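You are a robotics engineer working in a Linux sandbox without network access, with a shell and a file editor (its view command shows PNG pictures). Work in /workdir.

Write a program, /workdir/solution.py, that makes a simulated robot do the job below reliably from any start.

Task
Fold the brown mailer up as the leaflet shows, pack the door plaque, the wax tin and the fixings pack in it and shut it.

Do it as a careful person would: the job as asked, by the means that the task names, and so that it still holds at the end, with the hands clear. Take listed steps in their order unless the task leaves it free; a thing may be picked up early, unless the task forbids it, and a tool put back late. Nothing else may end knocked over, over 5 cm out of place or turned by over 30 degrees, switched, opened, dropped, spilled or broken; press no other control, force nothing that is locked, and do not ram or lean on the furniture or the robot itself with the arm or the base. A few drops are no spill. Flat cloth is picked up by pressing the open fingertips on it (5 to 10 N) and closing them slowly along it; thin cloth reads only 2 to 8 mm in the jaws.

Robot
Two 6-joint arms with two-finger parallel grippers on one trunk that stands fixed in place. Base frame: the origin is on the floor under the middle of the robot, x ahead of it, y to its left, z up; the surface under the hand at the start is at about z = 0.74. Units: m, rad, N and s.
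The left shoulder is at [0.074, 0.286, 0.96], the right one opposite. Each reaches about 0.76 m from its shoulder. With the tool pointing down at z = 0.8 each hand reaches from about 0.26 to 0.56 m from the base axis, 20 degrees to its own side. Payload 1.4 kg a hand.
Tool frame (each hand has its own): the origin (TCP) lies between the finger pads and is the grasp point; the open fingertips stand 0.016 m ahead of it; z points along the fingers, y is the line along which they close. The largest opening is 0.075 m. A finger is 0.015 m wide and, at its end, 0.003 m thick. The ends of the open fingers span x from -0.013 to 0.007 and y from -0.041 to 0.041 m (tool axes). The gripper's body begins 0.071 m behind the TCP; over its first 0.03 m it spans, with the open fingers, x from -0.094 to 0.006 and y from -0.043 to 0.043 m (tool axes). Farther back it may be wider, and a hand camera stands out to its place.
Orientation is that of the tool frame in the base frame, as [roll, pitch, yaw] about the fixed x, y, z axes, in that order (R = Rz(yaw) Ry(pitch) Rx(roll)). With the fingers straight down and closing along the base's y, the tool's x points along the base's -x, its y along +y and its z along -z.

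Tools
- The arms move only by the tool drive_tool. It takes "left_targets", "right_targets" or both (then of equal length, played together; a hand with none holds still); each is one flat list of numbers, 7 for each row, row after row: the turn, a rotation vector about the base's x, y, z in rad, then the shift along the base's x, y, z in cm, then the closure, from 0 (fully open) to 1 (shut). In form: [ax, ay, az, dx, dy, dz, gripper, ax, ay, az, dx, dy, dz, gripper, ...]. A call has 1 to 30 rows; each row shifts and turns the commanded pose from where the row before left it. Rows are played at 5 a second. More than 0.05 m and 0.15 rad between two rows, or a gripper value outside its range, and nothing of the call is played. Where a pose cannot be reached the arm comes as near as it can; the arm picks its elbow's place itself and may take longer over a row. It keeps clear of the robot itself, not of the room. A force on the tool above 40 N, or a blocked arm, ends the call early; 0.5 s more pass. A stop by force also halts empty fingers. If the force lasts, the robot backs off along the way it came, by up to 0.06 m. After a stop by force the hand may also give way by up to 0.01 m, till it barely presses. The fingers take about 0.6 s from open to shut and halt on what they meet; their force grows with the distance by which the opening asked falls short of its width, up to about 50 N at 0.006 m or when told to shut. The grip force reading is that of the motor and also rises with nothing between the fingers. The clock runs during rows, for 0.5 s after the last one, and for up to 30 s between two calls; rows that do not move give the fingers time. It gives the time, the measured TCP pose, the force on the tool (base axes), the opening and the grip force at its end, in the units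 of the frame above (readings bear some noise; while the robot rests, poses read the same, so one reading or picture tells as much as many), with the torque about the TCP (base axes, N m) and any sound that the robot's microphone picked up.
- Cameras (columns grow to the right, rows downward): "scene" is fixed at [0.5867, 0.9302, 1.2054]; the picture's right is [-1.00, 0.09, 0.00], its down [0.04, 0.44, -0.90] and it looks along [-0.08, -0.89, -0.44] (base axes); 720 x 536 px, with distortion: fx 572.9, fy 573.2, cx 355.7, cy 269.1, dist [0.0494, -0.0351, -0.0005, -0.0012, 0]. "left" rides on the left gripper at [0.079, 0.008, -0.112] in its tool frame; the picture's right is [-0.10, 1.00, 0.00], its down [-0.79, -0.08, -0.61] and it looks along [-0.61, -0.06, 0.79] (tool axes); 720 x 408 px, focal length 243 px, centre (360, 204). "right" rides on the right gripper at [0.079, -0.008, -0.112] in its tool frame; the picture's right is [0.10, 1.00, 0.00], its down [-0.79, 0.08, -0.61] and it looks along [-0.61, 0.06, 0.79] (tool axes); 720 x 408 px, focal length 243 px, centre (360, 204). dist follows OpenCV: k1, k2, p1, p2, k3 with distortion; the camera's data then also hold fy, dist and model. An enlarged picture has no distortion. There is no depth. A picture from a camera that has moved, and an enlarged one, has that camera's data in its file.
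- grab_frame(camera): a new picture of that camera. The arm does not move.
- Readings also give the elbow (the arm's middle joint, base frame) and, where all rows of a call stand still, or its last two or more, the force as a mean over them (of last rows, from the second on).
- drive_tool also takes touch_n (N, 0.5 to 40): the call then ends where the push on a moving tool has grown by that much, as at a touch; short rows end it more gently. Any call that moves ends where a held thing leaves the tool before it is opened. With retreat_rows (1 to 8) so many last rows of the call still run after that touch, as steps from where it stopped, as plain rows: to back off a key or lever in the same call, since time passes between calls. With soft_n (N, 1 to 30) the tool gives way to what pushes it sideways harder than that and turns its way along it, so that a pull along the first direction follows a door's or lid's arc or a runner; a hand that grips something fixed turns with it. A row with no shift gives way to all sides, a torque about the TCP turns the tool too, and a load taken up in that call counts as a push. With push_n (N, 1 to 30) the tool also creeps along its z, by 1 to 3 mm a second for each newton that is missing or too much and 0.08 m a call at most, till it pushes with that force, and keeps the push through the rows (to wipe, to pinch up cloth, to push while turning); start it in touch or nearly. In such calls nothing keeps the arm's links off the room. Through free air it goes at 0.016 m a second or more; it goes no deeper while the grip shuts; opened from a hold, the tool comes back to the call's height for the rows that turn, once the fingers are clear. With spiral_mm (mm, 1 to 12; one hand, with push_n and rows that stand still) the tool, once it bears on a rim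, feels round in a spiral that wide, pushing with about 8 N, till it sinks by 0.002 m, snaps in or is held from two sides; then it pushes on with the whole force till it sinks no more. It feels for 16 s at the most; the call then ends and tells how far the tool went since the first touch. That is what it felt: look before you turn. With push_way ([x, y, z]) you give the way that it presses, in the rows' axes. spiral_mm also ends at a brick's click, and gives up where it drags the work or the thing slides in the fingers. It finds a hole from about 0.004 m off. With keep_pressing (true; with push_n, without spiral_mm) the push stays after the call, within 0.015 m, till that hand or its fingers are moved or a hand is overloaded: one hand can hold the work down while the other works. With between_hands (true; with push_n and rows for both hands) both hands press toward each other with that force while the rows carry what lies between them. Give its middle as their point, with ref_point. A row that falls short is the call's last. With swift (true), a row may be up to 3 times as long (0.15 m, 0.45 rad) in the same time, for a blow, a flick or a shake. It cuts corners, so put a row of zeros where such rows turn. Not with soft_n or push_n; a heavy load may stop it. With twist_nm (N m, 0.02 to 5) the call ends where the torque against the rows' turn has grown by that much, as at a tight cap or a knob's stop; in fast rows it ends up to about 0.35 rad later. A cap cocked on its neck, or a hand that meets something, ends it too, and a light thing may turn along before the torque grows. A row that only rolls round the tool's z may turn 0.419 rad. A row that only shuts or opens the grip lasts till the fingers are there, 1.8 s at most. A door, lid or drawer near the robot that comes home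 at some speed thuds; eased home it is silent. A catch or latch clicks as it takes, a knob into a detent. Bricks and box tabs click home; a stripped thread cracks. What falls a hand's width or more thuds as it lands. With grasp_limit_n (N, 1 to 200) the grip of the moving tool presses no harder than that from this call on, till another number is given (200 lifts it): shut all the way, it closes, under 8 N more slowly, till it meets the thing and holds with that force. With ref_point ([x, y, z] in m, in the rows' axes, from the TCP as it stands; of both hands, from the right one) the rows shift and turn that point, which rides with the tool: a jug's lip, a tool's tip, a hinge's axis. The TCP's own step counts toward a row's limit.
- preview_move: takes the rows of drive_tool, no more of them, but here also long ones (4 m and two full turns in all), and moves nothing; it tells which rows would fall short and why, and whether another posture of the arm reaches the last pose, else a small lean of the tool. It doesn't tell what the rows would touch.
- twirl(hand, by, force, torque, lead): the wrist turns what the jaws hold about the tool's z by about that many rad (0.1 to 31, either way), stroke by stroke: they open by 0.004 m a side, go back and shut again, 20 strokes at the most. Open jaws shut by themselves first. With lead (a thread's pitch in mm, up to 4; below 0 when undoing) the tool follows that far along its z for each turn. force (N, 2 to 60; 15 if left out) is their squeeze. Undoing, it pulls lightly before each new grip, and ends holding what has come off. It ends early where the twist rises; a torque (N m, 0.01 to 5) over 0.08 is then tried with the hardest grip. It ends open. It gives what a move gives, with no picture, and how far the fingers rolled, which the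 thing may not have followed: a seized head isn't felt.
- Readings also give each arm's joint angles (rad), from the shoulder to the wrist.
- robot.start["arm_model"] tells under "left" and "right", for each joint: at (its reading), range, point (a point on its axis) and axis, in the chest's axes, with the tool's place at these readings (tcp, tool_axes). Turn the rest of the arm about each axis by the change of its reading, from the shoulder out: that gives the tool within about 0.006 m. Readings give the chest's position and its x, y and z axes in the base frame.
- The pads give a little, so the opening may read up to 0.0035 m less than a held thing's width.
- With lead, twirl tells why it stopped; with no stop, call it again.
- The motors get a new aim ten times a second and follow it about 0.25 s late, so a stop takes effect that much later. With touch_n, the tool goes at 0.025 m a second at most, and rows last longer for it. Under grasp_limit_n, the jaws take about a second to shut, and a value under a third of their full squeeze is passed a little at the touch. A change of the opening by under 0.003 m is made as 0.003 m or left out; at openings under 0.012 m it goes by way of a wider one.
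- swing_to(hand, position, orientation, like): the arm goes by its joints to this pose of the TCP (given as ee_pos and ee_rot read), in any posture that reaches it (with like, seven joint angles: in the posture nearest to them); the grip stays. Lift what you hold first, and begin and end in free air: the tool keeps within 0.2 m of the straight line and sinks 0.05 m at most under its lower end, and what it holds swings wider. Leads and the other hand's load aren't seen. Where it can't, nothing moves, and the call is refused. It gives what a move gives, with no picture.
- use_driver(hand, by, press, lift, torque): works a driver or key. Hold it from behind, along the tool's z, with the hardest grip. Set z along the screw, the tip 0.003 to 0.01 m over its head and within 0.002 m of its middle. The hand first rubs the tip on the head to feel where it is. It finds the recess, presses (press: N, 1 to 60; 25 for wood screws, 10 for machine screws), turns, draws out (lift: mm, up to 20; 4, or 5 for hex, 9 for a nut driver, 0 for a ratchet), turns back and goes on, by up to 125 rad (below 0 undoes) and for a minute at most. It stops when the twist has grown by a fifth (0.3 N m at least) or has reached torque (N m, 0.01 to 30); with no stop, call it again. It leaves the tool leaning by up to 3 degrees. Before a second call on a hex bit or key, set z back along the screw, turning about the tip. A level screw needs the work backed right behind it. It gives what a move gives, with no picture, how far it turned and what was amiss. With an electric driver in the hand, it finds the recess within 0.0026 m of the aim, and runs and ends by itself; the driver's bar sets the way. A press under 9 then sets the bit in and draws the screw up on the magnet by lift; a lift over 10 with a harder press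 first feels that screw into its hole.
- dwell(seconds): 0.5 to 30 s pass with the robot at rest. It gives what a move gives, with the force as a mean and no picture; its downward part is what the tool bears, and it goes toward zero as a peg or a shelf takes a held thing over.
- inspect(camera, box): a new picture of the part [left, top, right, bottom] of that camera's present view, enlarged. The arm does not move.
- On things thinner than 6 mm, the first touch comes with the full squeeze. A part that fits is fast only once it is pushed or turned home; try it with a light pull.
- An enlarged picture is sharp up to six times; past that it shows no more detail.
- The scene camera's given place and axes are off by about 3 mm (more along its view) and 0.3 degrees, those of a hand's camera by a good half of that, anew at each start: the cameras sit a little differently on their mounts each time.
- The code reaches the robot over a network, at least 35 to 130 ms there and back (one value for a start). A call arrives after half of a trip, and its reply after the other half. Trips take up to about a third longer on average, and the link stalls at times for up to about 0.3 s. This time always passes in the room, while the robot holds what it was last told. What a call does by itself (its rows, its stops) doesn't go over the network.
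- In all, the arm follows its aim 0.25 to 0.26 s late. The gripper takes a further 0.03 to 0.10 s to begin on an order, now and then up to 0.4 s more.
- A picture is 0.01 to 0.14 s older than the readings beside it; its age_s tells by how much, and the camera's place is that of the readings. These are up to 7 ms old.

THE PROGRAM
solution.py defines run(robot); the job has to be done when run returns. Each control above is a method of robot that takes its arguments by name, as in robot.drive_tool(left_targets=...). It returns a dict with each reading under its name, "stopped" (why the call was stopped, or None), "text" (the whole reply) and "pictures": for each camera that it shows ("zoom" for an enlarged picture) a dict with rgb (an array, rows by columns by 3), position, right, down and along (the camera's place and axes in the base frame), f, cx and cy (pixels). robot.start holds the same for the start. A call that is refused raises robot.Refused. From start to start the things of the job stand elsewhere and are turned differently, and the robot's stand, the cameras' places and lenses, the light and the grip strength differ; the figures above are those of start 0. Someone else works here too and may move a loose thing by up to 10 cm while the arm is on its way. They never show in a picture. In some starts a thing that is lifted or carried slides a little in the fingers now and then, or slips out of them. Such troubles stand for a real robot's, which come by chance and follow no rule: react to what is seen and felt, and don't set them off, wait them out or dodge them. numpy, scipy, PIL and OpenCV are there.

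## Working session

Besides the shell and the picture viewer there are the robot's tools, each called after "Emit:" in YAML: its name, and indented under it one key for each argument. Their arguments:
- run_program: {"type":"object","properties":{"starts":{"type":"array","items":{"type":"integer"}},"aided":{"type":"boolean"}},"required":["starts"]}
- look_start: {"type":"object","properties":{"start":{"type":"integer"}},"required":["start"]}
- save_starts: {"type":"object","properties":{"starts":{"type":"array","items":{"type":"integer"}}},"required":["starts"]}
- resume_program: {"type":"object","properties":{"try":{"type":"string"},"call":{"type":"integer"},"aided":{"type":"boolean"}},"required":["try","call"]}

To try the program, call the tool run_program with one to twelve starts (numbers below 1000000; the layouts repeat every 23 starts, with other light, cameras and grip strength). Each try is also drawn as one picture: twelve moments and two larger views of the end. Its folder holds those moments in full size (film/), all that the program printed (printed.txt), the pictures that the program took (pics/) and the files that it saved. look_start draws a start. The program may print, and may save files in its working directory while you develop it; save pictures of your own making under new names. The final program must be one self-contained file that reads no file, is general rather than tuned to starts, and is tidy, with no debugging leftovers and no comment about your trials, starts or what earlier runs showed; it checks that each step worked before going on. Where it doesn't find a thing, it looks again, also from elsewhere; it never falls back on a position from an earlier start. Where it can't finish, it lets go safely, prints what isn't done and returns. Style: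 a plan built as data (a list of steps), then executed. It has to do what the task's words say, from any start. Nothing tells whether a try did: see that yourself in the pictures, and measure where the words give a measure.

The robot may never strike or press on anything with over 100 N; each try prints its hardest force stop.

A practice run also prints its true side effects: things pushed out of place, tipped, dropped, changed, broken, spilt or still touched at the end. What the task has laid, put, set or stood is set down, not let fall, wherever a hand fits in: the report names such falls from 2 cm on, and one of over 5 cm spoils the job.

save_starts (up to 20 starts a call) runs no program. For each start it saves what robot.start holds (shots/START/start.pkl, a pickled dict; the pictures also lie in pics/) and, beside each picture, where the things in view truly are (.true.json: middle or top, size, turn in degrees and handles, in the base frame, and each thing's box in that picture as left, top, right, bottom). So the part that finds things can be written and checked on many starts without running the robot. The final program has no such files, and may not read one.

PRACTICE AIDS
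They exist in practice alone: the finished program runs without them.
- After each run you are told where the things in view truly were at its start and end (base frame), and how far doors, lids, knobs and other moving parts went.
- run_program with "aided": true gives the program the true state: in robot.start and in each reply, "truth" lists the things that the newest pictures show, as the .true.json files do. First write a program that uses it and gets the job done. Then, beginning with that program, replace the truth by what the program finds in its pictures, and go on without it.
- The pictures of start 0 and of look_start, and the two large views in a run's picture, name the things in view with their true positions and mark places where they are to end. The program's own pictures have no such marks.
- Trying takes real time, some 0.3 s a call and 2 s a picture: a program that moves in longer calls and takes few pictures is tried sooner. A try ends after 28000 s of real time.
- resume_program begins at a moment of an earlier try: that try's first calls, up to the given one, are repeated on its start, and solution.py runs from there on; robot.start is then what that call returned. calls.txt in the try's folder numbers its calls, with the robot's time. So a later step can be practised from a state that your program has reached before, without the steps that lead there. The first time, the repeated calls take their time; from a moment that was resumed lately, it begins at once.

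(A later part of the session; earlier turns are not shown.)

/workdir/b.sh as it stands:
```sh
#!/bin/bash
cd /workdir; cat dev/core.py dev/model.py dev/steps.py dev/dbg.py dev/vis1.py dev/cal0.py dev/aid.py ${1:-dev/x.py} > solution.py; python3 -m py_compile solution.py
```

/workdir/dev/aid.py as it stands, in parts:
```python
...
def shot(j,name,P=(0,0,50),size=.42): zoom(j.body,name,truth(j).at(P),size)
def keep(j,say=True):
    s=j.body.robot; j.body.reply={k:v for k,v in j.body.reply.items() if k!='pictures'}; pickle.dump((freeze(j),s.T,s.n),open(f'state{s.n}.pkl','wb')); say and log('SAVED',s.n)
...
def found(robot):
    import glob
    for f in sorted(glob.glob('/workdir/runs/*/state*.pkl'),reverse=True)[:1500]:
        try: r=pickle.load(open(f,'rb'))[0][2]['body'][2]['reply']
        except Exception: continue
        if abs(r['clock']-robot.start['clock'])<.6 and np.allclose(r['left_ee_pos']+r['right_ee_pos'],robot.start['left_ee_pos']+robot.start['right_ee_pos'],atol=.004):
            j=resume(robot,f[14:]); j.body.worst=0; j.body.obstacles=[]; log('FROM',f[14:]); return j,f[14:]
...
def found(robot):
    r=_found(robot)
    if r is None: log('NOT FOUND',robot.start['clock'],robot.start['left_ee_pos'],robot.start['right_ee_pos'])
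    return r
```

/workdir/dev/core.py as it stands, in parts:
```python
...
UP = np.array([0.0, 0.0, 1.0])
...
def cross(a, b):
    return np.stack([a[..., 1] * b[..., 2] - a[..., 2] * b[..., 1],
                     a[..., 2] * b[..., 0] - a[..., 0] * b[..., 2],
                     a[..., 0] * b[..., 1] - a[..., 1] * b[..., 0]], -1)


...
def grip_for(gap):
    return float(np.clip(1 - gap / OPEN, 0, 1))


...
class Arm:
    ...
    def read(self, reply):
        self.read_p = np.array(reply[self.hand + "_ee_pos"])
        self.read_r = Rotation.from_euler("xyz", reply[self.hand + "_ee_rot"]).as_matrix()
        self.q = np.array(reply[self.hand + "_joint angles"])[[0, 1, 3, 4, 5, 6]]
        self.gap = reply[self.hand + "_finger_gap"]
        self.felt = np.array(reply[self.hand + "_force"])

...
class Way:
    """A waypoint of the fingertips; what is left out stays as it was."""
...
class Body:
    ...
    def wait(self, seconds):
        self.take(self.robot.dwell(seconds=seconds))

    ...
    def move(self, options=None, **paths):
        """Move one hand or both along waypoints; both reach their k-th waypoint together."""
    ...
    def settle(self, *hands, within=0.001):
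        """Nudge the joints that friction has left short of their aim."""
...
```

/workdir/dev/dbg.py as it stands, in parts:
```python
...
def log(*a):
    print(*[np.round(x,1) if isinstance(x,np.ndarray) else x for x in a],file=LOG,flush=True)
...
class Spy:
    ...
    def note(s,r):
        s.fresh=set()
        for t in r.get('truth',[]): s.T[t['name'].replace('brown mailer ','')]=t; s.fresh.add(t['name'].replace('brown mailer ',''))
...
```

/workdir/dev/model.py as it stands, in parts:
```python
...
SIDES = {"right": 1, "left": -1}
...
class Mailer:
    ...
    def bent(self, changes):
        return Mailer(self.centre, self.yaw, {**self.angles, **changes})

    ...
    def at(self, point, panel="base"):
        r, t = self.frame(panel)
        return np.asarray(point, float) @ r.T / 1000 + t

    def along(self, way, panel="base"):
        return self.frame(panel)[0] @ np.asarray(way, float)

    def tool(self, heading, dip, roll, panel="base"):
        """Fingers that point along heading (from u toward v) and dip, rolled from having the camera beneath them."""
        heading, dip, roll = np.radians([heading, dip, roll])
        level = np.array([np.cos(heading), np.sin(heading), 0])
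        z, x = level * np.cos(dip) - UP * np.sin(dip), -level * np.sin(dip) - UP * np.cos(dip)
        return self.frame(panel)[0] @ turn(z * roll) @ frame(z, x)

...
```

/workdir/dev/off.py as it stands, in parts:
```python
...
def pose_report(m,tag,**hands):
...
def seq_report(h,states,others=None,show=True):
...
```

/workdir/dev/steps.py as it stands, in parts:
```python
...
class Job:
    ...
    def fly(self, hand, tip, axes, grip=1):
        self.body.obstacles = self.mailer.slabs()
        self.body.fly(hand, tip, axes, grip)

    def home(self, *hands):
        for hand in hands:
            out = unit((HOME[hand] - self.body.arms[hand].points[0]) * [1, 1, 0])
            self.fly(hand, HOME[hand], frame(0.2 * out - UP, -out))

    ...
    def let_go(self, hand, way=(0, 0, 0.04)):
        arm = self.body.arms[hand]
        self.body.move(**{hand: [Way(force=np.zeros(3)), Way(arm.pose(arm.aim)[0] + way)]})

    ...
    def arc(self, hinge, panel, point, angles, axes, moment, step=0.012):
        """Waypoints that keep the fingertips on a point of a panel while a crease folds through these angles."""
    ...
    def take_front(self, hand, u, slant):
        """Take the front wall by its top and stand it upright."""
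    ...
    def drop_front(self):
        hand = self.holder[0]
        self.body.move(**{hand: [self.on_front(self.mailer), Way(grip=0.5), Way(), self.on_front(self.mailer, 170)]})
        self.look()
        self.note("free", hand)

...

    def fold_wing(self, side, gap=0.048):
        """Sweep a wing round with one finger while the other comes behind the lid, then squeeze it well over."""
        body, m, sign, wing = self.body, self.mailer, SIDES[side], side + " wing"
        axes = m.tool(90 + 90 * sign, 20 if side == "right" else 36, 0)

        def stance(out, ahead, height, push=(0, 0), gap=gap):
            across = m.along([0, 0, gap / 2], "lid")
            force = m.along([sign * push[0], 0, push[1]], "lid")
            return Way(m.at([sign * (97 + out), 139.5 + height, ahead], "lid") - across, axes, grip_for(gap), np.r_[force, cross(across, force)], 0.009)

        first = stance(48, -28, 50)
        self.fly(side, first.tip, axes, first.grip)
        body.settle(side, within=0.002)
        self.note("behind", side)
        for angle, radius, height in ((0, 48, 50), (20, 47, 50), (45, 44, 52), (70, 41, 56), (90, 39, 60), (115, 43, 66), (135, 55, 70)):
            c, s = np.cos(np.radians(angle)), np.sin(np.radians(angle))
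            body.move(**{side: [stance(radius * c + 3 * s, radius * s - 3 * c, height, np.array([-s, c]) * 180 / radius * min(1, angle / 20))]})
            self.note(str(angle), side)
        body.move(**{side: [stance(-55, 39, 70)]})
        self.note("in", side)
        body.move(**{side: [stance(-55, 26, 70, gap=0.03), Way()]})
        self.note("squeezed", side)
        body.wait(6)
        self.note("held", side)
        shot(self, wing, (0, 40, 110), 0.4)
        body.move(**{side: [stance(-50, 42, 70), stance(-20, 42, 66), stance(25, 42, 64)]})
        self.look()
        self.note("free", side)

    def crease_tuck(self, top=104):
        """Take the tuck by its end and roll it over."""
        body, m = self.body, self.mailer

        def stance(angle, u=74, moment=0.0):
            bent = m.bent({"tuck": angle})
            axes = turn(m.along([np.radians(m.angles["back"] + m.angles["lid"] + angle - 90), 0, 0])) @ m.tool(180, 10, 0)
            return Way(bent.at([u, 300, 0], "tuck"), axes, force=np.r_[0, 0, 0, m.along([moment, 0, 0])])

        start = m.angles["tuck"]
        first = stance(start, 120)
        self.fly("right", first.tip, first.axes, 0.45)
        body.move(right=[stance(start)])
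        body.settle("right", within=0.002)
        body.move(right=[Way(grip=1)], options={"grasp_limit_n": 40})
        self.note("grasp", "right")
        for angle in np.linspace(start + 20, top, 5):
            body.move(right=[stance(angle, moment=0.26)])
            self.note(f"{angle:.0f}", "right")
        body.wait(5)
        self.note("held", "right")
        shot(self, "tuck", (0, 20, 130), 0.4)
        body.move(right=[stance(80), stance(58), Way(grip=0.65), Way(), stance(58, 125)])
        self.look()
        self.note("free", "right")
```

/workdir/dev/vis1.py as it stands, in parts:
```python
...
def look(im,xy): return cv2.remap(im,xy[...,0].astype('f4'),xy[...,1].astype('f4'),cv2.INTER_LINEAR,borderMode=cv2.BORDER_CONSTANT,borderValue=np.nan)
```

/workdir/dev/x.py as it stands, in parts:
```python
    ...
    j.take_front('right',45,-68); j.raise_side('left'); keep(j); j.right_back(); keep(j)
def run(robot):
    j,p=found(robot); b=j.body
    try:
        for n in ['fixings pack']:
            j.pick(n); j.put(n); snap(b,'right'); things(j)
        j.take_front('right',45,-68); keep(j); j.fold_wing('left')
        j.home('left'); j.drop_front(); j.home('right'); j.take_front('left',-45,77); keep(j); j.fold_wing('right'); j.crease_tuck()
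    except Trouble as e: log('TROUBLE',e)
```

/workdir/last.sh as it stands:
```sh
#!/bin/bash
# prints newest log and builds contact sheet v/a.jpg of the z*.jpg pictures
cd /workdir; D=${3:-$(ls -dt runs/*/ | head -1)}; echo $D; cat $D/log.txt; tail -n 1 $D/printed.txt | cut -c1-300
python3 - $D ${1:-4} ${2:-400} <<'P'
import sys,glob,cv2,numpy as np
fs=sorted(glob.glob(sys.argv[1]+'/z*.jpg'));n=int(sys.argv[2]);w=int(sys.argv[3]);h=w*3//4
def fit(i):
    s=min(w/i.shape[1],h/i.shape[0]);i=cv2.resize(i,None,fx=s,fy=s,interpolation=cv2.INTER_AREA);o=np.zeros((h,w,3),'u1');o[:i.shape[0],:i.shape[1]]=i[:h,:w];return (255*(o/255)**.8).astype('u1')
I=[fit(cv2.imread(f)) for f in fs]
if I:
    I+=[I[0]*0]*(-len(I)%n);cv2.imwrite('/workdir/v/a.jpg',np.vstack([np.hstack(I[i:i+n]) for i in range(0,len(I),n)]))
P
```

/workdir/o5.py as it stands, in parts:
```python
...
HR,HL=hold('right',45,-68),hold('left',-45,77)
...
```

```bash
cd /workdir && ./last.sh 2 600
```

```text
runs/076_start20/
FROM 074_start20/state359.pkl
grasp fixings pack 16 28 -4.0 [-0.1  0.2  2.5 -0.1  1.4 -0.3]
grasp fixings pack 9 20 -4.0 [ 0.1  0.2  2.5  0.1  1.6 -0. ]
#376 t748 board R[426,-62,19] e[0,-3,0] F[1,1,4] gap64.0/0N |  | 393,149,-90.3  
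#378 t752 grasp R[426,-63,20] e[0,-4,-2] F[0,0,0] gap41.3/9N |  | 393,149,-90.3  
#383 t763 over R[63,2,89] e[1,1,-1] F[1,0,1] gap41.3/9N | front=89 back=89 lid=1 | 393,149,-90.3  
#384 t766 down R[63,1,10] e[1,-1,5] F[0,0,6] gap41.3/8N | front=89 back=89 lid=1 | 393,149,-90.3  
#385 t769 free R[58,4,107] e[0,2,-3] F[0,0,-1] gap50.5/0N | front=89 back=89 lid=1 | 392,145,-89.7  
   door plaque  [-59.    5.    9.5] -88 0
   wax tin  [3.  1.  9.5] 2 0
   fixings pack  [62.   7.   9.5] -90 0
#392 t779 grasp R[40,-70,54] e[0,-1,0] F[-2,1,2] gap2.7/36N | front=89 back=89 lid=1 | 391,145,-90.0 tilt1 
SAVED 392
#395 t787 behind L[-150,124,122] e[-1,0,-1] F[1,-2,0] gap48.1/0N | front=89 back=89 lid=1 | 391,144,-90.5 tilt1 
#396 t788 0 L[-149,99,121] e[0,1,-2] F[0,4,0] gap47.8/0N | front=89 back=90 LW=3 | 391,144,-90.8 tilt1 
#397 t789 20 L[-141,76,121] e[3,-10,-2] F[0,4,-1] gap47.8/0N | front=90 back=91 LW=12 | 389,145,-90.0 tilt2 
#398 t790 45 L[-134,65,121] e[-1,-6,-4] F[-4,4,0] gap47.8/0N | front=91 back=91 LW=23 | 388,145,-90.0 tilt3 
#399 t792 70 L[-122,58,123] e[-1,-3,-6] F[-5,4,-1] gap47.8/0N | front=91 lid=6 LW=44 | 387,142,-90.8 tilt3 
#400 t793 90 L[-108,65,135] e[1,8,2] F[-5,4,1] gap47.8/0N | front=91 lid=11 LW=39 | 388,141,-91.6 tilt4 
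#401 t794 115 L[-101,72,141] e[-3,18,2] F[-4,2,0] gap47.8/0N | front=91 lid=10 LW=26 | 388,135,-92.9 tilt3 
#402 t795 135 L[-84,76,148] e[-5,23,5] F[-5,3,1] gap47.8/0N | front=91 lid=12 LW=22 | 388,132,-93.2 tilt2 
#403 t796 in L[-81,77,150] e[-17,22,7] F[-10,4,2] gap47.8/0N | front=91 lid=13 LW=22 | 388,130,-94.0 tilt2 
#404 t797 squeezed L[-80,71,148] e[-13,14,5] F[-6,0,0] gap30.0/0N | front=90 lid=10 LW=22 | 389,128,-94.5 tilt2 
#405 t804 held L[-79,71,148] e[-12,15,5] F[-7,1,1] gap30.0/0N | front=90 lid=10 LW=22 | 389,128,-94.5 tilt2 
#407 t807 free L[-125,75,137] e[0,4,0] F[1,-1,0] gap47.8/0N | front=90 lid=5 LW=23 | 376,144,-89.2 tilt2 
#410 t816 free R[41,-69,100] e[-2,-1,-3] F[-1,0,-2] gap37.8/0N | front=89 back=91 lid=2 tuck=-1 | 376,143,-89.0  
#418 t833 grasp L[-45,-67,54] e[0,0,-1] F[0,1,1] gap2.7/38N | front=89 back=91 lid=2 LW=22 | 374,143,-88.7 tilt1 
SAVED 418
#422 t840 behind R[145,116,125] e[-1,1,-1] F[0,-2,-2] gap47.8/0N | front=89 back=91 lid=2 LW=22 | 374,143,-88.4 tilt1 
#423 t841 0 R[147,90,121] e[1,1,-4] F[-1,2,0] gap47.8/0N | front=89 back=91 RW=2 LW=22 | 374,143,-88.4 tilt1 
#424 t842 20 R[140,66,118] e[-2,-10,-6] F[0,5,-1] gap47.5/0N | front=90 back=91 RW=20 | 373,143,-88.7 tilt3 
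#425 t844 45 R[127,47,117] e[-3,-13,-8] F[3,3,-1] gap47.8/0N | front=91 back=91 RW=46 | 373,143,-88.9 tilt3 
#426 t845 70 R[109,45,127] e[-4,-6,-1] F[2,2,0] gap47.8/0N | front=91 lid=5 RW=70 | 373,143,-88.9 tilt3 
#427 t846 90 R[97,46,135] e[-6,-2,3] F[2,1,0] gap47.8/0N | front=89 lid=2 RW=91 | 373,145,-87.9 tilt1 
#428 t847 115 R[82,51,143] e[-4,5,5] F[3,-2,1] gap47.8/1N | front=88 lid=-2 tuck=-1 RW=112 | 373,146,-87.3  
#429 t848 135 R[65,55,151] e[-1,11,9] F[3,-2,1] gap47.8/1N | front=88 lid=-4 tuck=-1 RW=131 | 374,147,-87.1  
#430 t850 in R[54,51,144] e[5,5,2] F[4,-3,1] gap47.8/0N | front=88 lid=-2 tuck=-1 RW=137 | 374,148,-86.3  
#431 t851 squeezed R[53,52,144] e[3,3,2] F[2,-1,2] gap28.1/1N | front=88 lid=2 tuck=-1 RW=152 | 374,149,-86.0  
#432 t857 held R[53,52,144] e[3,3,1] F[3,-2,2] gap29.4/0N | front=88 lid=1 tuck=-1 RW=150 | 374,149,-86.0  
#434 t860 free R[128,43,132] e[1,0,-4] F[-1,1,0] gap47.5/0N | front=88 lid=1 RW=88 | 373,147,-87.3  
#439 t868 grasp R[74,60,234] e[0,1,0] F[0,-2,1] gap2.4/36N | front=88 back=90 lid=2 tuck=-1 RW=88 LW=22 | 373,147,-87.0  
#440 t869 19 R[75,43,231] e[0,-4,0] F[0,0,0] gap2.4/35N | front=88 back=90 lid=6 tuck=13 RW=88 LW=22 | 375,148,-87.0  
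#441 t871 40 R[75,37,226] e[2,2,1] F[-1,2,1] gap2.4/36N | front=87 back=90 lid=4 tuck=36 RW=88 LW=22 | 378,147,-88.0  
   !#442 the left forearm leant on something, up to 6 N ['the left forearm leant on something, up to 6 N'] None
#442 t872 61 R[74,39,218] e[5,9,2] F[1,3,1] gap2.4/36N | front=87 back=89 tuck=63 RW=88 LW=22 | 379,143,-90.0 tilt1 
#443 t874 83 R[74,21,205] e[0,-1,-1] F[1,-2,1] gap2.4/36N | front=87 back=89 lid=8 tuck=77 RW=88 LW=22 | 380,147,-87.0  
#444 t875 104 R[76,21,195] e[1,-1,0] F[0,-2,1] gap2.4/36N | front=88 back=89 lid=8 tuck=97 RW=88 LW=22 | 381,149,-87.0 tilt1 MISS 3
#445 t880 held R[75,19,195] e[0,-2,1] F[1,-2,0] gap2.4/36N | front=88 back=89 lid=7 tuck=98 RW=88 LW=22 | 382,148,-86.0 tilt2 
   !#447 the left forearm leant on something, up to 8 N ['the left forearm leant on something, up to 8 N'] None
#447 t885 free R[127,28,213] e[1,-1,-5] F[0,2,0] gap26.5/0N | front=87 back=90 lid=7 tuck=62 RW=88 LW=22 | 377,148,-87.0 tilt1 
```

```bash
cd /workdir && cat > o6.py <<'E'
exec(open('o5.py').read().split("print('WING')")[0])
print('WING')
for h,H,dips in(('left',HR,((28,180),(36,180))),('right',HL,((10,0),))):
 for dip,roll in dips:
  sg=SIDES[h]; st=[]; R=m.tool(90+90*sg,dip,roll)
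  for a,du,w,hh,lid in((0,50,-25,58,0),(45,37,46,58,10),(70,20,60,58,12),(90,3,54,62,6),(120,-20,44,66,0),(140,-40,39,70,0),(145,-55,39,70,0)):
    b=m.bent({h+' wing':a,'lid':lid}); st.append((b,m.at([sg*(97+du),139.5+hh,w-31],'lid'),R,62,(h+' wing','lid')))
  print(h,dip); seq_report(h,st,H)
m=m.bent({'left wing':85,'right wing':85})
for u,sl in((-45,77),(-60,65),(-60,55),(-70,60)):
  for t in (60,100): pose_report(m.bent({'tuck':t,'lid':10}),str((u,sl,t)),left=(m.at([u,-121,0],'front'),m.tool(0,sl,0),3,('front',)))
E
python3 o6.py
```

```text
WING
left 28
    0 [-0.3  1.2  0.9  1.5  0.6  1. ] {'joint3': -29, 'left wing': 15}
    1 [-0.4  1.   1.3  1.4  0.6  0.9] {'joint3': 9, 'left wing': 10}
    2 [-0.3  0.9  1.4  1.3  0.6  0.9] {'left wing': 11, 'joint3': 15}
    3 [-0.3  0.9  1.5  1.3  0.6  1. ] {'left wing': 11, 'joint3': 18}
    4 [-0.2  0.9  1.5  1.2  0.5  1.1] {'left wing': 13, 'lid': 19}
    5 [-0.2  0.8  1.5  1.1  0.5  1.2] {'left wing': 13, 'lid': 19}
    6 [-0.2  0.8  1.6  1.   0.5  1.3] {'left wing': 12, 'lid': 15}
left 36
    0 [-0.3  1.2  0.8  1.5  0.7  1.1] {'joint3': -11, 'left wing': 16}
    1 [-0.4  0.9  1.4  1.3  0.7  1. ] {'left wing': 9, 'joint3': 16}
    2 [-0.3  0.8  1.5  1.2  0.7  1. ] {'left wing': 11}
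    3 [-0.3  0.8  1.5  1.2  0.7  1.1] {'left wing': 11}
    4 [-0.2  0.8  1.5  1.1  0.7  1.2] {'left wing': 12, 'lid': 18}
    5 [-0.2  0.8  1.5  1.1  0.6  1.3] {'left wing': 13, 'lid': 19}
    6 [-0.1  0.7  1.6  1.   0.6  1.3] {'left wing': 9, 'lid': 9, 'tuck': 14}
right 10
    0 [ 0.3  0.8  1.6 -0.3  0.3 -0.6] {'joint4': 19}
    1 [ 0.3  0.7  2.  -0.6  0.4 -0.5] {'right wing': 11}
    2 [ 0.4  0.6  2.  -0.7  0.4 -0.4] {'right wing': 13}
    3 [ 0.4  0.7  2.  -0.7  0.4 -0.4] {'right wing': 14}
    4 [ 0.4  0.7  1.9 -0.6  0.5 -0.3] {'right wing': 16, 'lid': 18}
    5 [ 0.5  0.7  1.8 -0.6  0.5 -0.3] {'right wing': 16, 'lid': 18, 'tuck': 19}
    6 [ 0.5  0.8  1.8 -0.6  0.5 -0.3] {'right wing': 13, 'tuck': 14, 'lid': 16}
(-45, 77, 60)  | L: q[0.4,0.3,2.2,0.6,1.4,-1.2] tuck=-11
(-45, 77, 100) | L: q[0.4,0.3,2.2,0.6,1.4,-1.2] 
(-60, 65, 60)  | L: q[0.2,0.2,2.3,0.5,1.1,-1.3] tuck=-13
(-60, 65, 100) | L: q[0.2,0.2,2.3,0.5,1.1,-1.3] tuck=12
(-60, 55, 60)  | L: q[0.1,0.2,2.3,0.5,1.0,-1.4] tuck=2
(-60, 55, 100) | L: q[0.1,0.2,2.3,0.5,1.0,-1.4] tuck=10
(-70, 60, 60)  | L: q[0.1,0.2,2.3,0.5,1.1,-1.4] tuck=-2 left_inner=8 left_top=9
(-70, 60, 100) | L: q[0.1,0.2,2.3,0.5,1.1,-1.4] left_inner=8 left_top=9 tuck=11
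```

```bash
cd /workdir && python3 - <<'E'
s=open('dev/steps.py').read()
a=s.index('    def fold_wing(self'); b=s.index('    def crease_tuck(self')
s=s[:a]+'''    def fold_wing(self, side, gap=0.062):
        """Sweep a wing round with one finger while the other comes behind the lid, then squeeze it well over."""
        body, m, sign, wing = self.body, self.mailer, SIDES[side], side + " wing"
        axes = m.tool(180, 12, 0) if side == "right" else m.tool(0, 40, 180)

        def stance(out, ahead, height, push=(0, 0), gap=gap):
            across = m.along([0, 0, gap / 2], "lid")
            force = m.along([sign * push[0], 0, push[1]], "lid")
            return Way(m.at([sign * (97 + out), 139.5 + height, ahead], "lid") - across, axes, grip_for(gap), np.r_[force, cross(across, force)], 0.009)

        first = stance(50, -20, 58)
        self.fly(side, first.tip, axes, first.grip)
        body.settle(side, within=0.002)
        self.note("behind", side)
        for angle, radius, height, give in ((0, 50, 58, 0), (20, 50, 58, 8), (45, 50, 58, 11), (70, 50, 58, 11), (90, 47, 62, 6), (115, 48, 66, 0), (135, 55, 70, 0)):
            c, s = np.cos(np.radians(angle)), np.sin(np.radians(angle))
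            body.move(**{side: [stance(radius * c + 3 * s, radius * s - 3 * c + give, height, np.array([-s, c]) * 160 / radius * min(1, angle / 20))]})
            self.note(str(angle), side)
        body.move(**{side: [stance(-55, 39, 70, gap=0.054)]})
        self.note("in", side)
        body.move(**{side: [stance(-55, 26, 70, gap=0.029), Way()]})
        self.note("squeezed", side)
        body.wait(6)
        self.note("held", side)
        shot(self, wing, (0, 40, 110), 0.4)
        body.move(**{side: [stance(-50, 42, 70), stance(-20, 46, 66), stance(25, 46, 64)]})
        self.look()
        self.note("free", side)

'''+s[b:]
s+='''
    def tuck_in(self):
        """Fold the tuck between the fingertips, one on it and one on the lid, and lead it in behind the front wall."""
        body, m = self.body, self.mailer

        def stance(lid, tuck, dip, push=0.0):
            bent, axes = m.bent({"lid": lid, "tuck": tuck}), m.tool(90, dip, 90)
            across, normal = axes[:, 1] * np.sign(axes[:, 1] @ m.along([0, 1, 0])), bent.along(UP, "lid")
            near = bent.at([-10, 309, -2], "tuck")
            gap = (bent.at([0, 269, -2], "lid") - near) @ normal / (across @ normal)
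            gap = min(gap, 0.068) if gap > 0 else 0.068
            return Way(near + across * gap / 2, axes, grip_for(gap), bent.along([0, -push, 0], "lid"), 0.008)

        lid, tuck = m.angles["lid"], m.angles["tuck"]
        first = stance(lid, tuck, 78)
        self.fly("left", first.tip + UP * 0.03, first.axes, first.grip)
        body.settle("left", within=0.002)
        for way in ((lid, tuck, 78), (20, 76, 78, 3), (33, 92, 75, 4), (44, 106, 70, 4), (52, 114, 66, 4), (60, 115, 60, 4), (65, 113, 58, 4), (70, 108, 58, 3)):
            body.move(left=[stance(*way)])
            self.note(str(way[:2]), "left")
        shot(self, "entry", (0, -20, 80), 0.3)
        last = stance(70, 108, 58)
        body.move(left=[Way(grip=0.1, force=np.zeros(3)), Way(last.tip - last.axes[:, 2] * 0.06)])
        self.look()
        self.note("free", "left")

    def press_lid(self):
        body, m = self.body, self.mailer
        axes, point = m.tool(60, 75, 0), (-10, 250, -2)
        self.fly("left", m.at(point, "lid") + UP * 0.025, axes)
        for angle in np.linspace(m.angles["lid"], 90, 5):
            body.move(left=self.arc("lid", "lid", point, [angle], axes, 0.45, step=0.008))
            self.note(f"{angle:.0f}", "left")
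        body.move(left=[Way(force=-UP * 9), Way()])
        body.wait(6)
        self.note("home", "left")
        self.let_go("left", UP * 0.05)
        body.wait(3)
        self.look()
        self.note("free", "left")
'''
open('dev/steps.py','w').write(s)
s=open('dev/x.py').read()
s=s[:s.index('def run(robot)')]+'''def run(robot):
    j,p=found(robot); b=j.body
    try:
        j.fold_wing('left')
        j.home('left'); j.drop_front(); j.home('right'); j.take_front('left',-55,48); keep(j); j.fold_wing('right'); j.crease_tuck()
        j.home('right'); j.drop_front(); j.tuck_in(); j.press_lid(); j.home('left'); shot(j,'end')
    except Trouble as e: log('TROUBLE',e)
'''
open('dev/x.py','w').write(s)
E
./b.sh
```

```text
(no output)
```

Emit:
resume_program:
  try: "076_start20"
  call: 392
  aided: true

```text
start 20: the program ran to its end; ended at 946 s after 92 calls; force stops 0; side effects: none; picture: runs/077_start20/film.png
truly, at the start (base frame, m): brown mailer middle [0.36, 0.133, 0.741], turned -57.0 degrees; door plaque middle [0.31, -0.181, 0.765], turned -156.0 degrees; brown mailer inside top [0.363, 0.135, 0.743], turned -57.0 degrees; wax tin middle [0.338, -0.256, 0.765], turned -159.0 degrees; fixings pack middle [0.367, -0.33, 0.765], turned -164.0 degrees; order board middle [0.338, -0.256, 0.748], turned -159.0 degrees; brown mailer front wall middle [0.273, 0.077, 0.741], turned to 0.0 degrees (shut 90.0, open 0.0); brown mailer right front ear middle [0.348, -0.036, 0.741], turned to -0.0 degrees (shut 90.0, open 0.0); brown mailer left front ear middle [0.201, 0.19, 0.741], turned to -0.0 degrees (shut 90.0, open 0.0); brown mailer right outer wall middle [0.439, 0.011, 0.741], turned to 0.0 degrees (shut 90.0, open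 0.0); brown mailer right inner wall middle [0.482, -0.055, 0.741], turned to 0.0 degrees (shut 90.0, open 0.0); brown mailer right wall top middle [0.461, -0.022, 0.741], turned to 0.0 degrees (shut 90.0, open 0.0); brown mailer left outer wall middle [0.28, 0.254, 0.741], turned to 0.0 degrees (shut 90.0, open 0.0); brown mailer back wall middle [0.446, 0.189, 0.741], turned to -0.0 degrees (shut 90.0, open 0.0); brown mailer left wall top middle [0.258, 0.288, 0.741], turned to 0.0 degrees (shut 90.0, open 0.0); brown mailer right back ear middle [0.519, 0.075, 0.741], turned to 0.0 degrees (shut 90.0, open 0.0)
truly, at the end (base frame, m): brown mailer middle [0.377, 0.14, 0.741], turned -90.0 degrees; door plaque middle [0.362, 0.191, 0.751], turned 180.0 degrees; wax tin middle [0.337, 0.124, 0.751], turned -98.0 degrees; order board middle [0.338, -0.256, 0.748], turned -159.0 degrees; brown mailer left lid wing middle [0.372, 0.238, 0.827], turned to 89.2 degrees (shut 90.0, open 0.0); brown mailer left wall top middle [0.377, 0.245, 0.815], turned to 81.7 degrees (shut 90.0, open 0.0); brown mailer right wall top middle [0.377, 0.035, 0.815], turned to 80.6 degrees (shut 90.0, open 0.0); brown mailer left outer wall middle [0.377, 0.249, 0.778], turned to 89.7 degrees (shut 90.0, open 0.0); brown mailer right lid wing middle [0.372, 0.049, 0.828], turned to 102.8 degrees (shut 90.0, open 0.0); brown mailer left inner wall middle [0.377, 0.242, 0.779], turned to 97.7 degrees (shut 90.0, open 0.0); brown mailer right front ear middle [0.34, 0.035, 0.777], turned to 89.6 degrees (shut 90.0, open 0.0); brown mailer right outer wall middle [0.377, 0.032, 0.778], turned to 89.7 degrees (shut 90.0, open 0.0); brown mailer right inner wall middle [0.377, 0.039, 0.78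], turned to 98.8 degrees (shut 90.0, open 0.0); brown mailer tuck flap middle [0.306, 0.14, 0.904], turned to -0.6 degrees (shut 90.0, open 0.0); brown mailer lid middle [0.387, 0.14, 0.85], turned to 55.8 degrees (shut 90.0, open 0.0); brown mailer front wall middle [0.31, 0.14, 0.778], turned to 89.6 degrees (shut 90.0, open 0.0)
truly, parts that move: brown mailer front wall turns from 90 (shut) to 0 (open) degrees: 0 at the start, 0 to 91.1 on the way, 89.6 at the end; brown mailer right front ear turns from 90 (shut) to 0 (open) degrees: -0 at the start, -0 to 89.6 on the way, 89.6 at the end; brown mailer left front ear turns from 90 (shut) to 0 (open) degrees: -0 at the start, -0 to 89.6 on the way, 89.6 at the end; brown mailer right outer wall turns from 90 (shut) to 0 (open) degrees: 0 at the start, 0 to 89.7 on the way, 89.7 at the end; brown mailer right inner wall turns from 90 (shut) to 0 (open) degrees: 0 at the start, 0 to 98.8 on the way, 98.8 at the end; brown mailer right wall top turns from 90 (shut) to 0 (open) degrees: 0 at the start, 0 to 80.6 on the way, 80.6 at the end; brown mailer left outer wall turns from 90 (shut) to 0 (open) degrees: 0 at the start, 0 to 89.7 on the way, 89.7 at the end; brown mailer back wall turns from 90 (shut) to 0 (open) degrees: -0 at the start, -0 to 91.1 on the way, 91 at the end
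```

```bash
cd /workdir && ./last.sh 2 600
```

```text
runs/077_start20/
FROM 076_start20/state392.pkl
#395 t786 behind L[-152,122,130] e[-1,0,-1] F[1,-3,1] gap61.6/0N | front=89 back=89 lid=1 | 391,144,-90.5 tilt1 
#396 t787 0 L[-151,104,130] e[1,-1,-1] F[0,3,0] gap61.6/0N | front=89 back=89 lid=1 LW=2 | 391,144,-90.8 tilt1 
#397 t788 20 L[-147,76,128] e[1,-5,-3] F[-2,4,0] gap61.3/0N | front=91 back=91 lid=7 LW=14 | 390,145,-90.5 tilt3 
#398 t789 45 L[-138,57,126] e[0,-3,-6] F[-3,3,-2] gap61.3/0N | front=91 back=91 lid=9 LW=34 | 390,145,-90.3 tilt4 
#399 t790 70 L[-118,45,131] e[3,-2,0] F[-3,2,0] gap61.6/0N | front=91 back=91 lid=6 LW=68 | 389,144,-90.3 tilt4 
#400 t791 90 L[-102,47,135] e[3,-3,0] F[-3,3,-1] gap61.6/0N | front=89 back=91 lid=3 LW=89 | 390,144,-90.8 tilt1 
#401 t792 115 L[-85,56,139] e[2,-1,0] F[-3,2,-1] gap61.6/0N | front=88 back=91 lid=-2 LW=112 | 390,142,-91.6  
#402 t794 135 L[-68,63,142] e[0,3,-1] F[-3,1,-1] gap61.6/1N | front=88 back=90 lid=-3 LW=131 | 390,142,-91.9  
#403 t795 in L[-51,56,142] e[-1,-2,-1] F[-2,0,0] gap53.7/0N | front=88 back=90 lid=-4 LW=138 | 391,142,-91.8  
#404 t796 squeezed L[-50,57,142] e[0,-2,-1] F[-1,0,-2] gap26.5/2N | front=88 back=90 LW=156 | 391,142,-91.6  
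#405 t803 held L[-51,57,142] e[0,-1,-1] F[-2,1,-1] gap28.9/0N | front=88 back=90 LW=154 | 391,141,-91.6  
#407 t806 free L[-130,54,138] e[1,0,1] F[2,-2,1] gap62.4/0N | front=88 back=90 lid=-2 LW=89 | 391,141,-91.6  
#410 t813 free R[46,-70,101] e[0,0,-3] F[0,0,-1] gap37.8/0N | front=89 back=90 lid=-2 LW=89 | 391,141,-92.0  
#418 t829 grasp L[-55,-67,53] e[0,-3,-1] F[-1,3,-1] gap2.7/39N | front=89 back=90 lid=-2 LW=89 | 386,141,-91.6 tilt1 
SAVED 418
#423 t838 behind R[148,125,129] e[0,0,1] F[0,0,-1] gap61.6/0N | front=89 back=90 lid=-2 LW=89 | 386,141,-91.6  
#424 t839 0 R[149,106,124] e[1,-2,-5] F[-1,2,-1] gap61.6/0N | front=89 back=90 lid=-1 LW=89 | 386,141,-91.6  
#425 t840 20 R[145,76,125] e[0,-7,-6] F[1,3,-1] gap61.3/0N | front=90 back=91 RW=15 LW=89 | 385,141,-91.6 tilt2 
#426 t841 45 R[133,54,123] e[-1,-9,-9] F[1,4,-2] gap61.6/0N | front=91 back=91 RW=42 LW=89 | 385,141,-91.9 tilt2 
#427 t843 70 R[116,44,125] e[-1,-6,-7] F[1,2,-2] gap61.6/0N | front=91 lid=4 RW=67 LW=89 | 385,141,-91.9 tilt2 
#428 t844 90 R[99,48,132] e[-2,-4,-4] F[2,-2,-1] gap61.6/0N | front=90 lid=-3 RW=89 LW=89 | 386,142,-91.3 tilt2 
#429 t845 115 R[84,60,136] e[1,2,-4] F[2,-3,0] gap61.6/1N | front=90 lid=-7 RW=109 LW=89 | 387,143,-90.3 tilt1 
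#430 t846 135 R[69,68,139] e[4,7,-5] F[3,-3,1] gap61.6/1N | front=89 back=89 lid=-7 RW=130 | 388,143,-90.0 tilt1 
#431 t847 in R[48,59,140] e[2,-1,-4] F[2,-2,1] gap53.7/0N | front=89 back=89 lid=-4 RW=140 | 388,143,-90.3  
#432 t849 squeezed R[47,60,141] e[1,0,-2] F[1,-2,0] gap27.3/1N | front=89 back=89 lid=-2 RW=155 | 388,143,-90.3  
#433 t856 held R[47,60,141] e[1,0,-2] F[2,-1,1] gap30.2/1N | front=89 back=89 lid=-2 RW=154 | 388,143,-90.3  
#435 t859 free R[82,45,139] e[-15,-18,2] F[-10,0,0] gap64.3/19N | front=86 lid=-3 RW=105 | 388,119,-95.3 tilt3 
#443 t870 grasp R[69,33,207] e[3,-4,-26] F[-3,-1,-7] gap59.4/34N | front=91 lid=-20 RW=117 | 424,107,-94.2 tilt17 
#444 t871 21 R[67,16,196] e[-1,-13,-36] F[-6,1,-5] gap59.7/36N | front=91 lid=-3 RW=115 | 419,109,-92.7 tilt14 
#445 t872 42 R[67,-5,185] e[-1,-19,-42] F[-7,0,-6] gap59.9/37N | front=91 lid=12 RW=114 | 424,109,-92.4 tilt16 
#446 t874 62 R[72,-21,180] e[3,-15,-39] F[-3,0,0] gap60.8/37N | front=91 lid=26 RW=112 | 440,109,-94.5 tilt22 
   !#447 stopped in row 4 (right hand): the held thing left the tool; the commanded pose is now the measured one [] stopped in row 4 (right hand): the held thing left the tool; the commanded pose is now the measured one
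#448 t877 83 R[98,-3,186] e[0,-8,-22] F[1,-1,1] gap24.3/24N | front=89 lid=26 RW=172 LW=86 | 421,139,-91.3 tilt11 
#449 t878 104 R[100,-38,164] e[-5,-15,-33] F[1,-3,0] gap17.3/34N | front=87 lid=46 tuck=-4 RW=172 LW=89 | 446,147,-89.2 tilt15 MISS 3
#450 t884 held R[101,-40,164] e[-5,-14,-33] F[1,-3,1] gap17.3/34N | front=87 lid=47 tuck=-4 RW=172 LW=89 | 449,147,-89.5 tilt16 
#452 t888 free R[151,14,217] e[1,-1,-3] F[-1,1,0] gap25.9/0N | front=90 back=89 lid=21 RW=103 LW=90 | 412,141,-91.0 tilt9 
#455 t897 free L[-50,-62,112] e[6,14,8] F[1,0,-1] gap37.8/0N | front=90 back=89 lid=20 RW=103 LW=88 | 418,136,-94.0  
#461 t908 (20.0, 0.1) L[-12,14,232] e[-2,0,-2] F[1,2,1] | front=90 back=89 lid=22 RW=103 LW=88 | 418,136,-94.0  
#462 t910 (20, 76) L[-12,7,191] e[-2,2,-7] F[0,2,1] gap40.8/0N | front=90 back=90 lid=36 RW=103 LW=88 | 418,136,-94.0  
#463 t911 (33, 92) L[-11,-7,165] e[-1,8,-2] F[0,3,2] gap44.0/0N | front=90 back=91 lid=48 RW=103 LW=88 | 419,136,-94.0  
#464 t913 (44, 106) L[-12,-24,142] e[0,4,0] F[1,0,3] gap44.0/0N | front=90 back=91 lid=61 RW=103 LW=89 | 424,134,-94.0  
#465 t914 (52, 114) L[-12,-34,128] e[0,7,2] F[0,0,1] gap44.0/0N | front=90 back=91 lid=69 RW=103 LW=89 | 433,133,-94.0  
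#466 t915 (60, 115) L[-11,-39,116] e[2,9,5] F[1,0,2] gap44.0/0N | front=90 back=91 lid=76 RW=103 LW=89 | 435,133,-93.0  
#467 t916 (65, 113) L[-12,-40,108] e[1,11,6] F[0,0,2] gap47.0/0N | front=90 back=91 lid=80 RW=103 LW=89 | 436,132,-93.0  
#468 t917 (70, 108) L[-12,-41,103] e[2,13,10] F[0,-1,3] gap51.0/0N | front=90 back=91 lid=82 RW=103 LW=89 | 436,132,-93.0  
#470 t919 free L[-10,-22,147] e[1,5,3] F[1,0,-1] gap67.8/0N | front=90 back=91 lid=65 RW=103 LW=89 | 378,140,-90.0  
#473 t924 65 L[-14,-48,114] e[-4,-15,-6] F[1,1,2] | front=90 back=91 lid=71 RW=103 LW=89 | 376,140,-90.0  
#474 t925 71 L[-14,-52,103] e[-4,-15,-6] F[1,0,2] | front=90 back=91 lid=76 RW=103 LW=89 | 376,140,-90.0  
#475 t926 77 L[-14,-54,92] e[-4,-13,-6] F[-1,0,1] | front=90 back=91 lid=81 RW=103 LW=89 | 376,140,-90.0  
#476 t927 84 L[-14,-54,87] e[-4,-11,2] F[-1,0,12] | front=90 back=91 lid=83 RW=103 LW=89 | 376,140,-90.0  
#477 t928 90 L[-14,-54,85] e[-4,-10,12] F[-2,-2,19] | front=90 back=90 lid=84 RW=104 LW=89 | 376,140,-90.0  
#479 t936 home L[-14,-56,75] e[-4,-12,1] F[0,-1,15] | front=90 back=91 lid=88 RW=120 LW=89 | 376,140,-90.0  
#481 t941 free L[-9,-43,124] e[1,2,0] F[0,1,0] | front=90 back=91 lid=66 RW=103 LW=89 | 377,140,-90.0  
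```

```bash
cd /workdir && python3 - <<'E'
s=open('dev/steps.py').read()
s=s.replace('''        body.move(**{side: [stance(-55, 39, 70, gap=0.054)]})
        self.note("in", side)
        body.move(**{side: [stance(-55, 26, 70, gap=0.029), Way()]})
''','''        body.move(**{side: [stance(-48, 34, 70, gap=0.046), stance(-52, 26, 70, gap=0.029), Way()]})
''')
s=s.replace("[stance(-50, 42, 70), stance(-20, 46, 66), stance(25, 46, 64)]","[stance(-36, 27, 68, gap=0.034), stance(-15, 32, 66, gap=0.044), stance(25, 34, 64, gap=0.048)]")
open('dev/steps.py','w').write(s)
s=open('dev/x.py').read()
s=s.replace("""        j.fold_wing('left')
        j.home('left'); j.drop_front(); j.home('right'); j.take_front('left',-55,48); keep(j); j.fold_wing""","""        j.fold_wing""")
open('dev/x.py','w').write(s)
E
./b.sh
```

```text
(no output)
```

Emit:
resume_program:
  try: "077_start20"
  call: 418
  aided: true

```text
start 20: the program ran to its end; ended at 939 s after 60 calls; force stops 0; side effects: none; picture: runs/078_start20/film.png
truly, at the start (base frame, m): brown mailer middle [0.36, 0.133, 0.741], turned -57.0 degrees; door plaque middle [0.31, -0.181, 0.765], turned -156.0 degrees; brown mailer inside top [0.363, 0.135, 0.743], turned -57.0 degrees; wax tin middle [0.338, -0.256, 0.765], turned -159.0 degrees; fixings pack middle [0.367, -0.33, 0.765], turned -164.0 degrees; order board middle [0.338, -0.256, 0.748], turned -159.0 degrees; brown mailer front wall middle [0.273, 0.077, 0.741], turned to 0.0 degrees (shut 90.0, open 0.0); brown mailer right front ear middle [0.348, -0.036, 0.741], turned to -0.0 degrees (shut 90.0, open 0.0); brown mailer left front ear middle [0.201, 0.19, 0.741], turned to -0.0 degrees (shut 90.0, open 0.0);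 brown mailer right outer wall middle [0.439, 0.011, 0.741], turned to 0.0 degrees (shut 90.0, open 0.0); brown mailer right inner wall middle [0.482, -0.055, 0.741], turned to 0.0 degrees (shut 90.0, open 0.0); brown mailer right wall top middle [0.461, -0.022, 0.741], turned to 0.0 degrees (shut 90.0, open 0.0); brown mailer left outer wall middle [0.28, 0.254, 0.741], turned to 0.0 degrees (shut 90.0, open 0.0); brown mailer back wall middle [0.446, 0.189, 0.741], turned to -0.0 degrees (shut 90.0, open 0.0); brown mailer left wall top middle [0.258, 0.288, 0.741], turned to 0.0 degrees (shut 90.0, open 0.0); brown mailer right back ear middle [0.519, 0.075, 0.741], turned to 0.0 degrees (shut 90.0, open 0.0)
truly, at the end (base frame, m): brown mailer middle [0.433, 0.149, 0.741], turned -93.0 degrees; door plaque middle [0.44, 0.208, 0.751], turned 179.0 degrees; wax tin middle [0.433, 0.144, 0.751], turned -90.0 degrees; order board middle [0.338, -0.256, 0.748], turned -159.0 degrees; brown mailer left lid wing middle [0.433, 0.246, 0.828], turned to 89.2 degrees (shut 90.0, open 0.0); brown mailer left wall top middle [0.438, 0.254, 0.815], turned to 81.7 degrees (shut 90.0, open 0.0); brown mailer left outer wall middle [0.438, 0.257, 0.778], turned to 89.7 degrees (shut 90.0, open 0.0); brown mailer right lid wing middle [0.424, 0.051, 0.828], turned to 88.6 degrees (shut 90.0, open 0.0); brown mailer right wall top middle [0.428, 0.044, 0.815], turned to 80.6 degrees (shut 90.0, open 0.0); brown mailer left inner wall middle [0.438, 0.25, 0.779], turned to 97.6 degrees (shut 90.0, open 0.0); brown mailer tuck flap middle [0.358, 0.152, 0.878], turned to 46.7 degrees (shut 90.0, open 0.0); brown mailer right outer wall middle [0.428, 0.04, 0.778], turned to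 89.7 degrees (shut 90.0, open 0.0); brown mailer right inner wall middle [0.428, 0.048, 0.78], turned to 98.8 degrees (shut 90.0, open 0.0); brown mailer lid middle [0.444, 0.148, 0.85], turned to 55.7 degrees (shut 90.0, open 0.0); brown mailer front wall middle [0.367, 0.152, 0.778], turned to 90.9 degrees (shut 90.0, open 0.0)
truly, parts that move: brown mailer front wall turns from 90 (shut) to 0 (open) degrees: 0 at the start, 0 to 91.1 on the way, 90.9 at the end; brown mailer right front ear turns from 90 (shut) to 0 (open) degrees: -0 at the start, -0 to 89.6 on the way, 89.6 at the end; brown mailer left front ear turns from 90 (shut) to 0 (open) degrees: -0 at the start, -0 to -0 on the way, -0 at the end; brown mailer right outer wall turns from 90 (shut) to 0 (open) degrees: 0 at the start, 0 to 89.7 on the way, 89.7 at the end; brown mailer right inner wall turns from 90 (shut) to 0 (open) degrees: 0 at the start, 0 to 98.8 on the way, 98.8 at the end; brown mailer right wall top turns from 90 (shut) to 0 (open) degrees: 0 at the start, 0 to 80.6 on the way, 80.6 at the end; brown mailer left outer wall turns from 90 (shut) to 0 (open) degrees: 0 at the start, 0 to 89.7 on the way, 89.7 at the end; brown mailer back wall turns from 90 (shut) to 0 (open) degrees: -0 at the start, -0 to 91.1 on the way, 91 at the end
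```

```bash
cd /workdir && ./last.sh 2 600 | tail -n +9
```

```text
#429 t845 115 R[84,60,134] e[1,2,-6] F[3,-1,-1] gap61.6/0N | front=90 lid=-7 RW=110 | 387,143,-90.3 tilt1 
#430 t846 135 R[69,68,139] e[4,7,-4] F[3,-2,0] gap61.6/0N | front=89 lid=-7 RW=130 | 388,143,-90.0 tilt1 
#431 t848 squeezed R[54,61,139] e[5,1,-4] F[2,-2,0] gap29.2/0N | front=88 lid=-2 RW=150 | 388,143,-90.0  
#432 t854 held R[53,61,139] e[3,0,-4] F[2,-2,0] gap29.2/0N | front=88 lid=-2 RW=151 | 388,144,-90.0  
#434 t857 free R[127,61,133] e[2,1,-4] F[0,0,-1] gap47.3/0N | front=88 RW=89 LW=89 | 388,143,-90.5  
#439 t864 grasp R[73,75,233] e[-1,-1,0] F[1,-1,0] gap2.2/58N | front=88 back=89 lid=-1 RW=89 LW=89 | 387,143,-91.0  
#440 t865 21 R[73,59,233] e[-1,-4,1] F[0,0,1] gap2.4/37N | front=88 back=89 lid=1 tuck=15 RW=89 LW=89 | 388,143,-90.0  
#441 t866 42 R[74,46,228] e[-2,-5,1] F[1,0,0] gap2.4/36N | front=88 back=89 lid=3 tuck=35 RW=89 LW=89 | 390,144,-90.0  
#442 t868 62 R[74,37,218] e[-2,-4,-1] F[1,-3,0] gap2.4/36N | front=88 back=89 lid=3 tuck=56 RW=89 LW=89 | 392,144,-90.0  
#443 t869 83 R[74,34,206] e[-1,-4,-1] F[0,-1,1] gap2.4/36N | front=88 back=89 lid=3 tuck=78 RW=89 LW=89 | 392,144,-90.0  
#444 t871 104 R[75,34,195] e[-2,-4,-1] F[1,-2,1] gap2.4/36N | front=88 back=89 lid=3 tuck=98 RW=89 LW=89 | 392,145,-90.0  
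#445 t876 held R[75,34,194] e[-2,-4,-2] F[1,-2,1] gap2.4/36N | front=88 back=89 lid=3 tuck=99 RW=89 LW=89 | 392,145,-90.0  
#447 t881 free R[128,47,218] e[1,2,-2] F[0,1,0] gap26.2/0N | front=88 back=89 tuck=57 RW=89 LW=89 | 389,144,-90.0  
#450 t889 free L[-55,-68,103] e[0,2,0] F[0,0,-1] gap37.8/0N | front=89 back=89 tuck=57 LW=89 | 388,143,-91.0  
#455 t898 (0.5, 57.1) L[-12,52,230] e[-2,-1,0] F[1,2,2] gap34.8/0N | back=89 tuck=60 RW=89 LW=89 | 388,143,-91.0  
#456 t900 (20, 76) L[-11,8,196] e[-1,3,-2] F[0,1,3] gap40.5/0N | front=89 back=91 lid=17 tuck=80 RW=89 LW=89 | 388,143,-91.0  
#457 t902 (33, 92) L[-11,-11,168] e[-1,3,0] F[0,0,3] gap43.5/0N | front=89 back=91 lid=29 tuck=95 RW=89 LW=89 | 388,143,-91.0  
#458 t903 (44, 106) L[-11,-26,144] e[-1,6,2] F[2,0,3] gap44.0/2N | front=89 back=91 lid=41 tuck=100 RW=89 LW=89 | 397,143,-91.0  
#459 t905 (52, 114) L[-11,-36,132] e[1,10,7] F[0,-1,2] gap44.0/3N | front=89 back=91 lid=49 tuck=98 RW=89 LW=89 | 409,142,-90.0  
#460 t906 (60, 115) L[-11,-47,115] e[1,8,4] F[1,0,1] gap44.0/1N | front=89 back=91 lid=59 tuck=91 RW=89 LW=89 | 413,141,-90.0  
#461 t907 (65, 113) L[-11,-55,108] e[2,9,6] F[-2,-1,3] gap46.7/0N | front=89 back=91 lid=64 tuck=82 RW=89 LW=89 | 419,140,-90.0  
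#462 t908 (70, 108) L[-11,-58,99] e[3,10,6] F[0,0,2] gap49.7/0N | front=89 lid=68 tuck=78 RW=89 LW=89 | 420,140,-90.0  
#464 t910 free L[-13,-96,144] e[1,2,0] F[0,0,-1] gap67.8/0N | front=89 lid=40 tuck=60 RW=89 LW=89 | 419,140,-90.0  
#467 t916 40 L[-12,-32,154] e[-2,-30,-7] F[0,-2,2] | front=89 back=91 lid=51 tuck=58 RW=89 LW=89 | 420,140,-90.0  
#468 t917 52 L[-11,-45,133] e[-2,-26,-10] F[2,1,2] | front=89 back=91 lid=62 tuck=58 RW=89 LW=89 | 420,141,-90.0  
#469 t919 65 L[-12,-54,113] e[-2,-22,-10] F[2,1,1] | front=89 back=91 lid=71 tuck=58 RW=89 LW=89 | 420,141,-90.0  
#470 t920 78 L[-12,-59,94] e[-3,-18,-7] F[0,1,2] | front=89 back=91 lid=80 tuck=58 RW=89 LW=89 | 420,141,-90.0  
#471 t921 90 L[-12,-59,78] e[-3,-16,1] F[0,-2,10] | front=91 back=91 lid=87 tuck=47 RW=89 LW=89 | 420,141,-90.0  
#473 t929 home L[-12,-60,76] e[-3,-16,-1] F[0,-2,12] | front=91 back=91 lid=88 tuck=38 RW=89 LW=89 | 420,141,-90.0  
#475 t934 free L[-11,-51,126] e[1,2,-1] F[1,0,0] | front=91 back=91 lid=66 tuck=47 RW=89 LW=89 | 429,139,-89.0  
```

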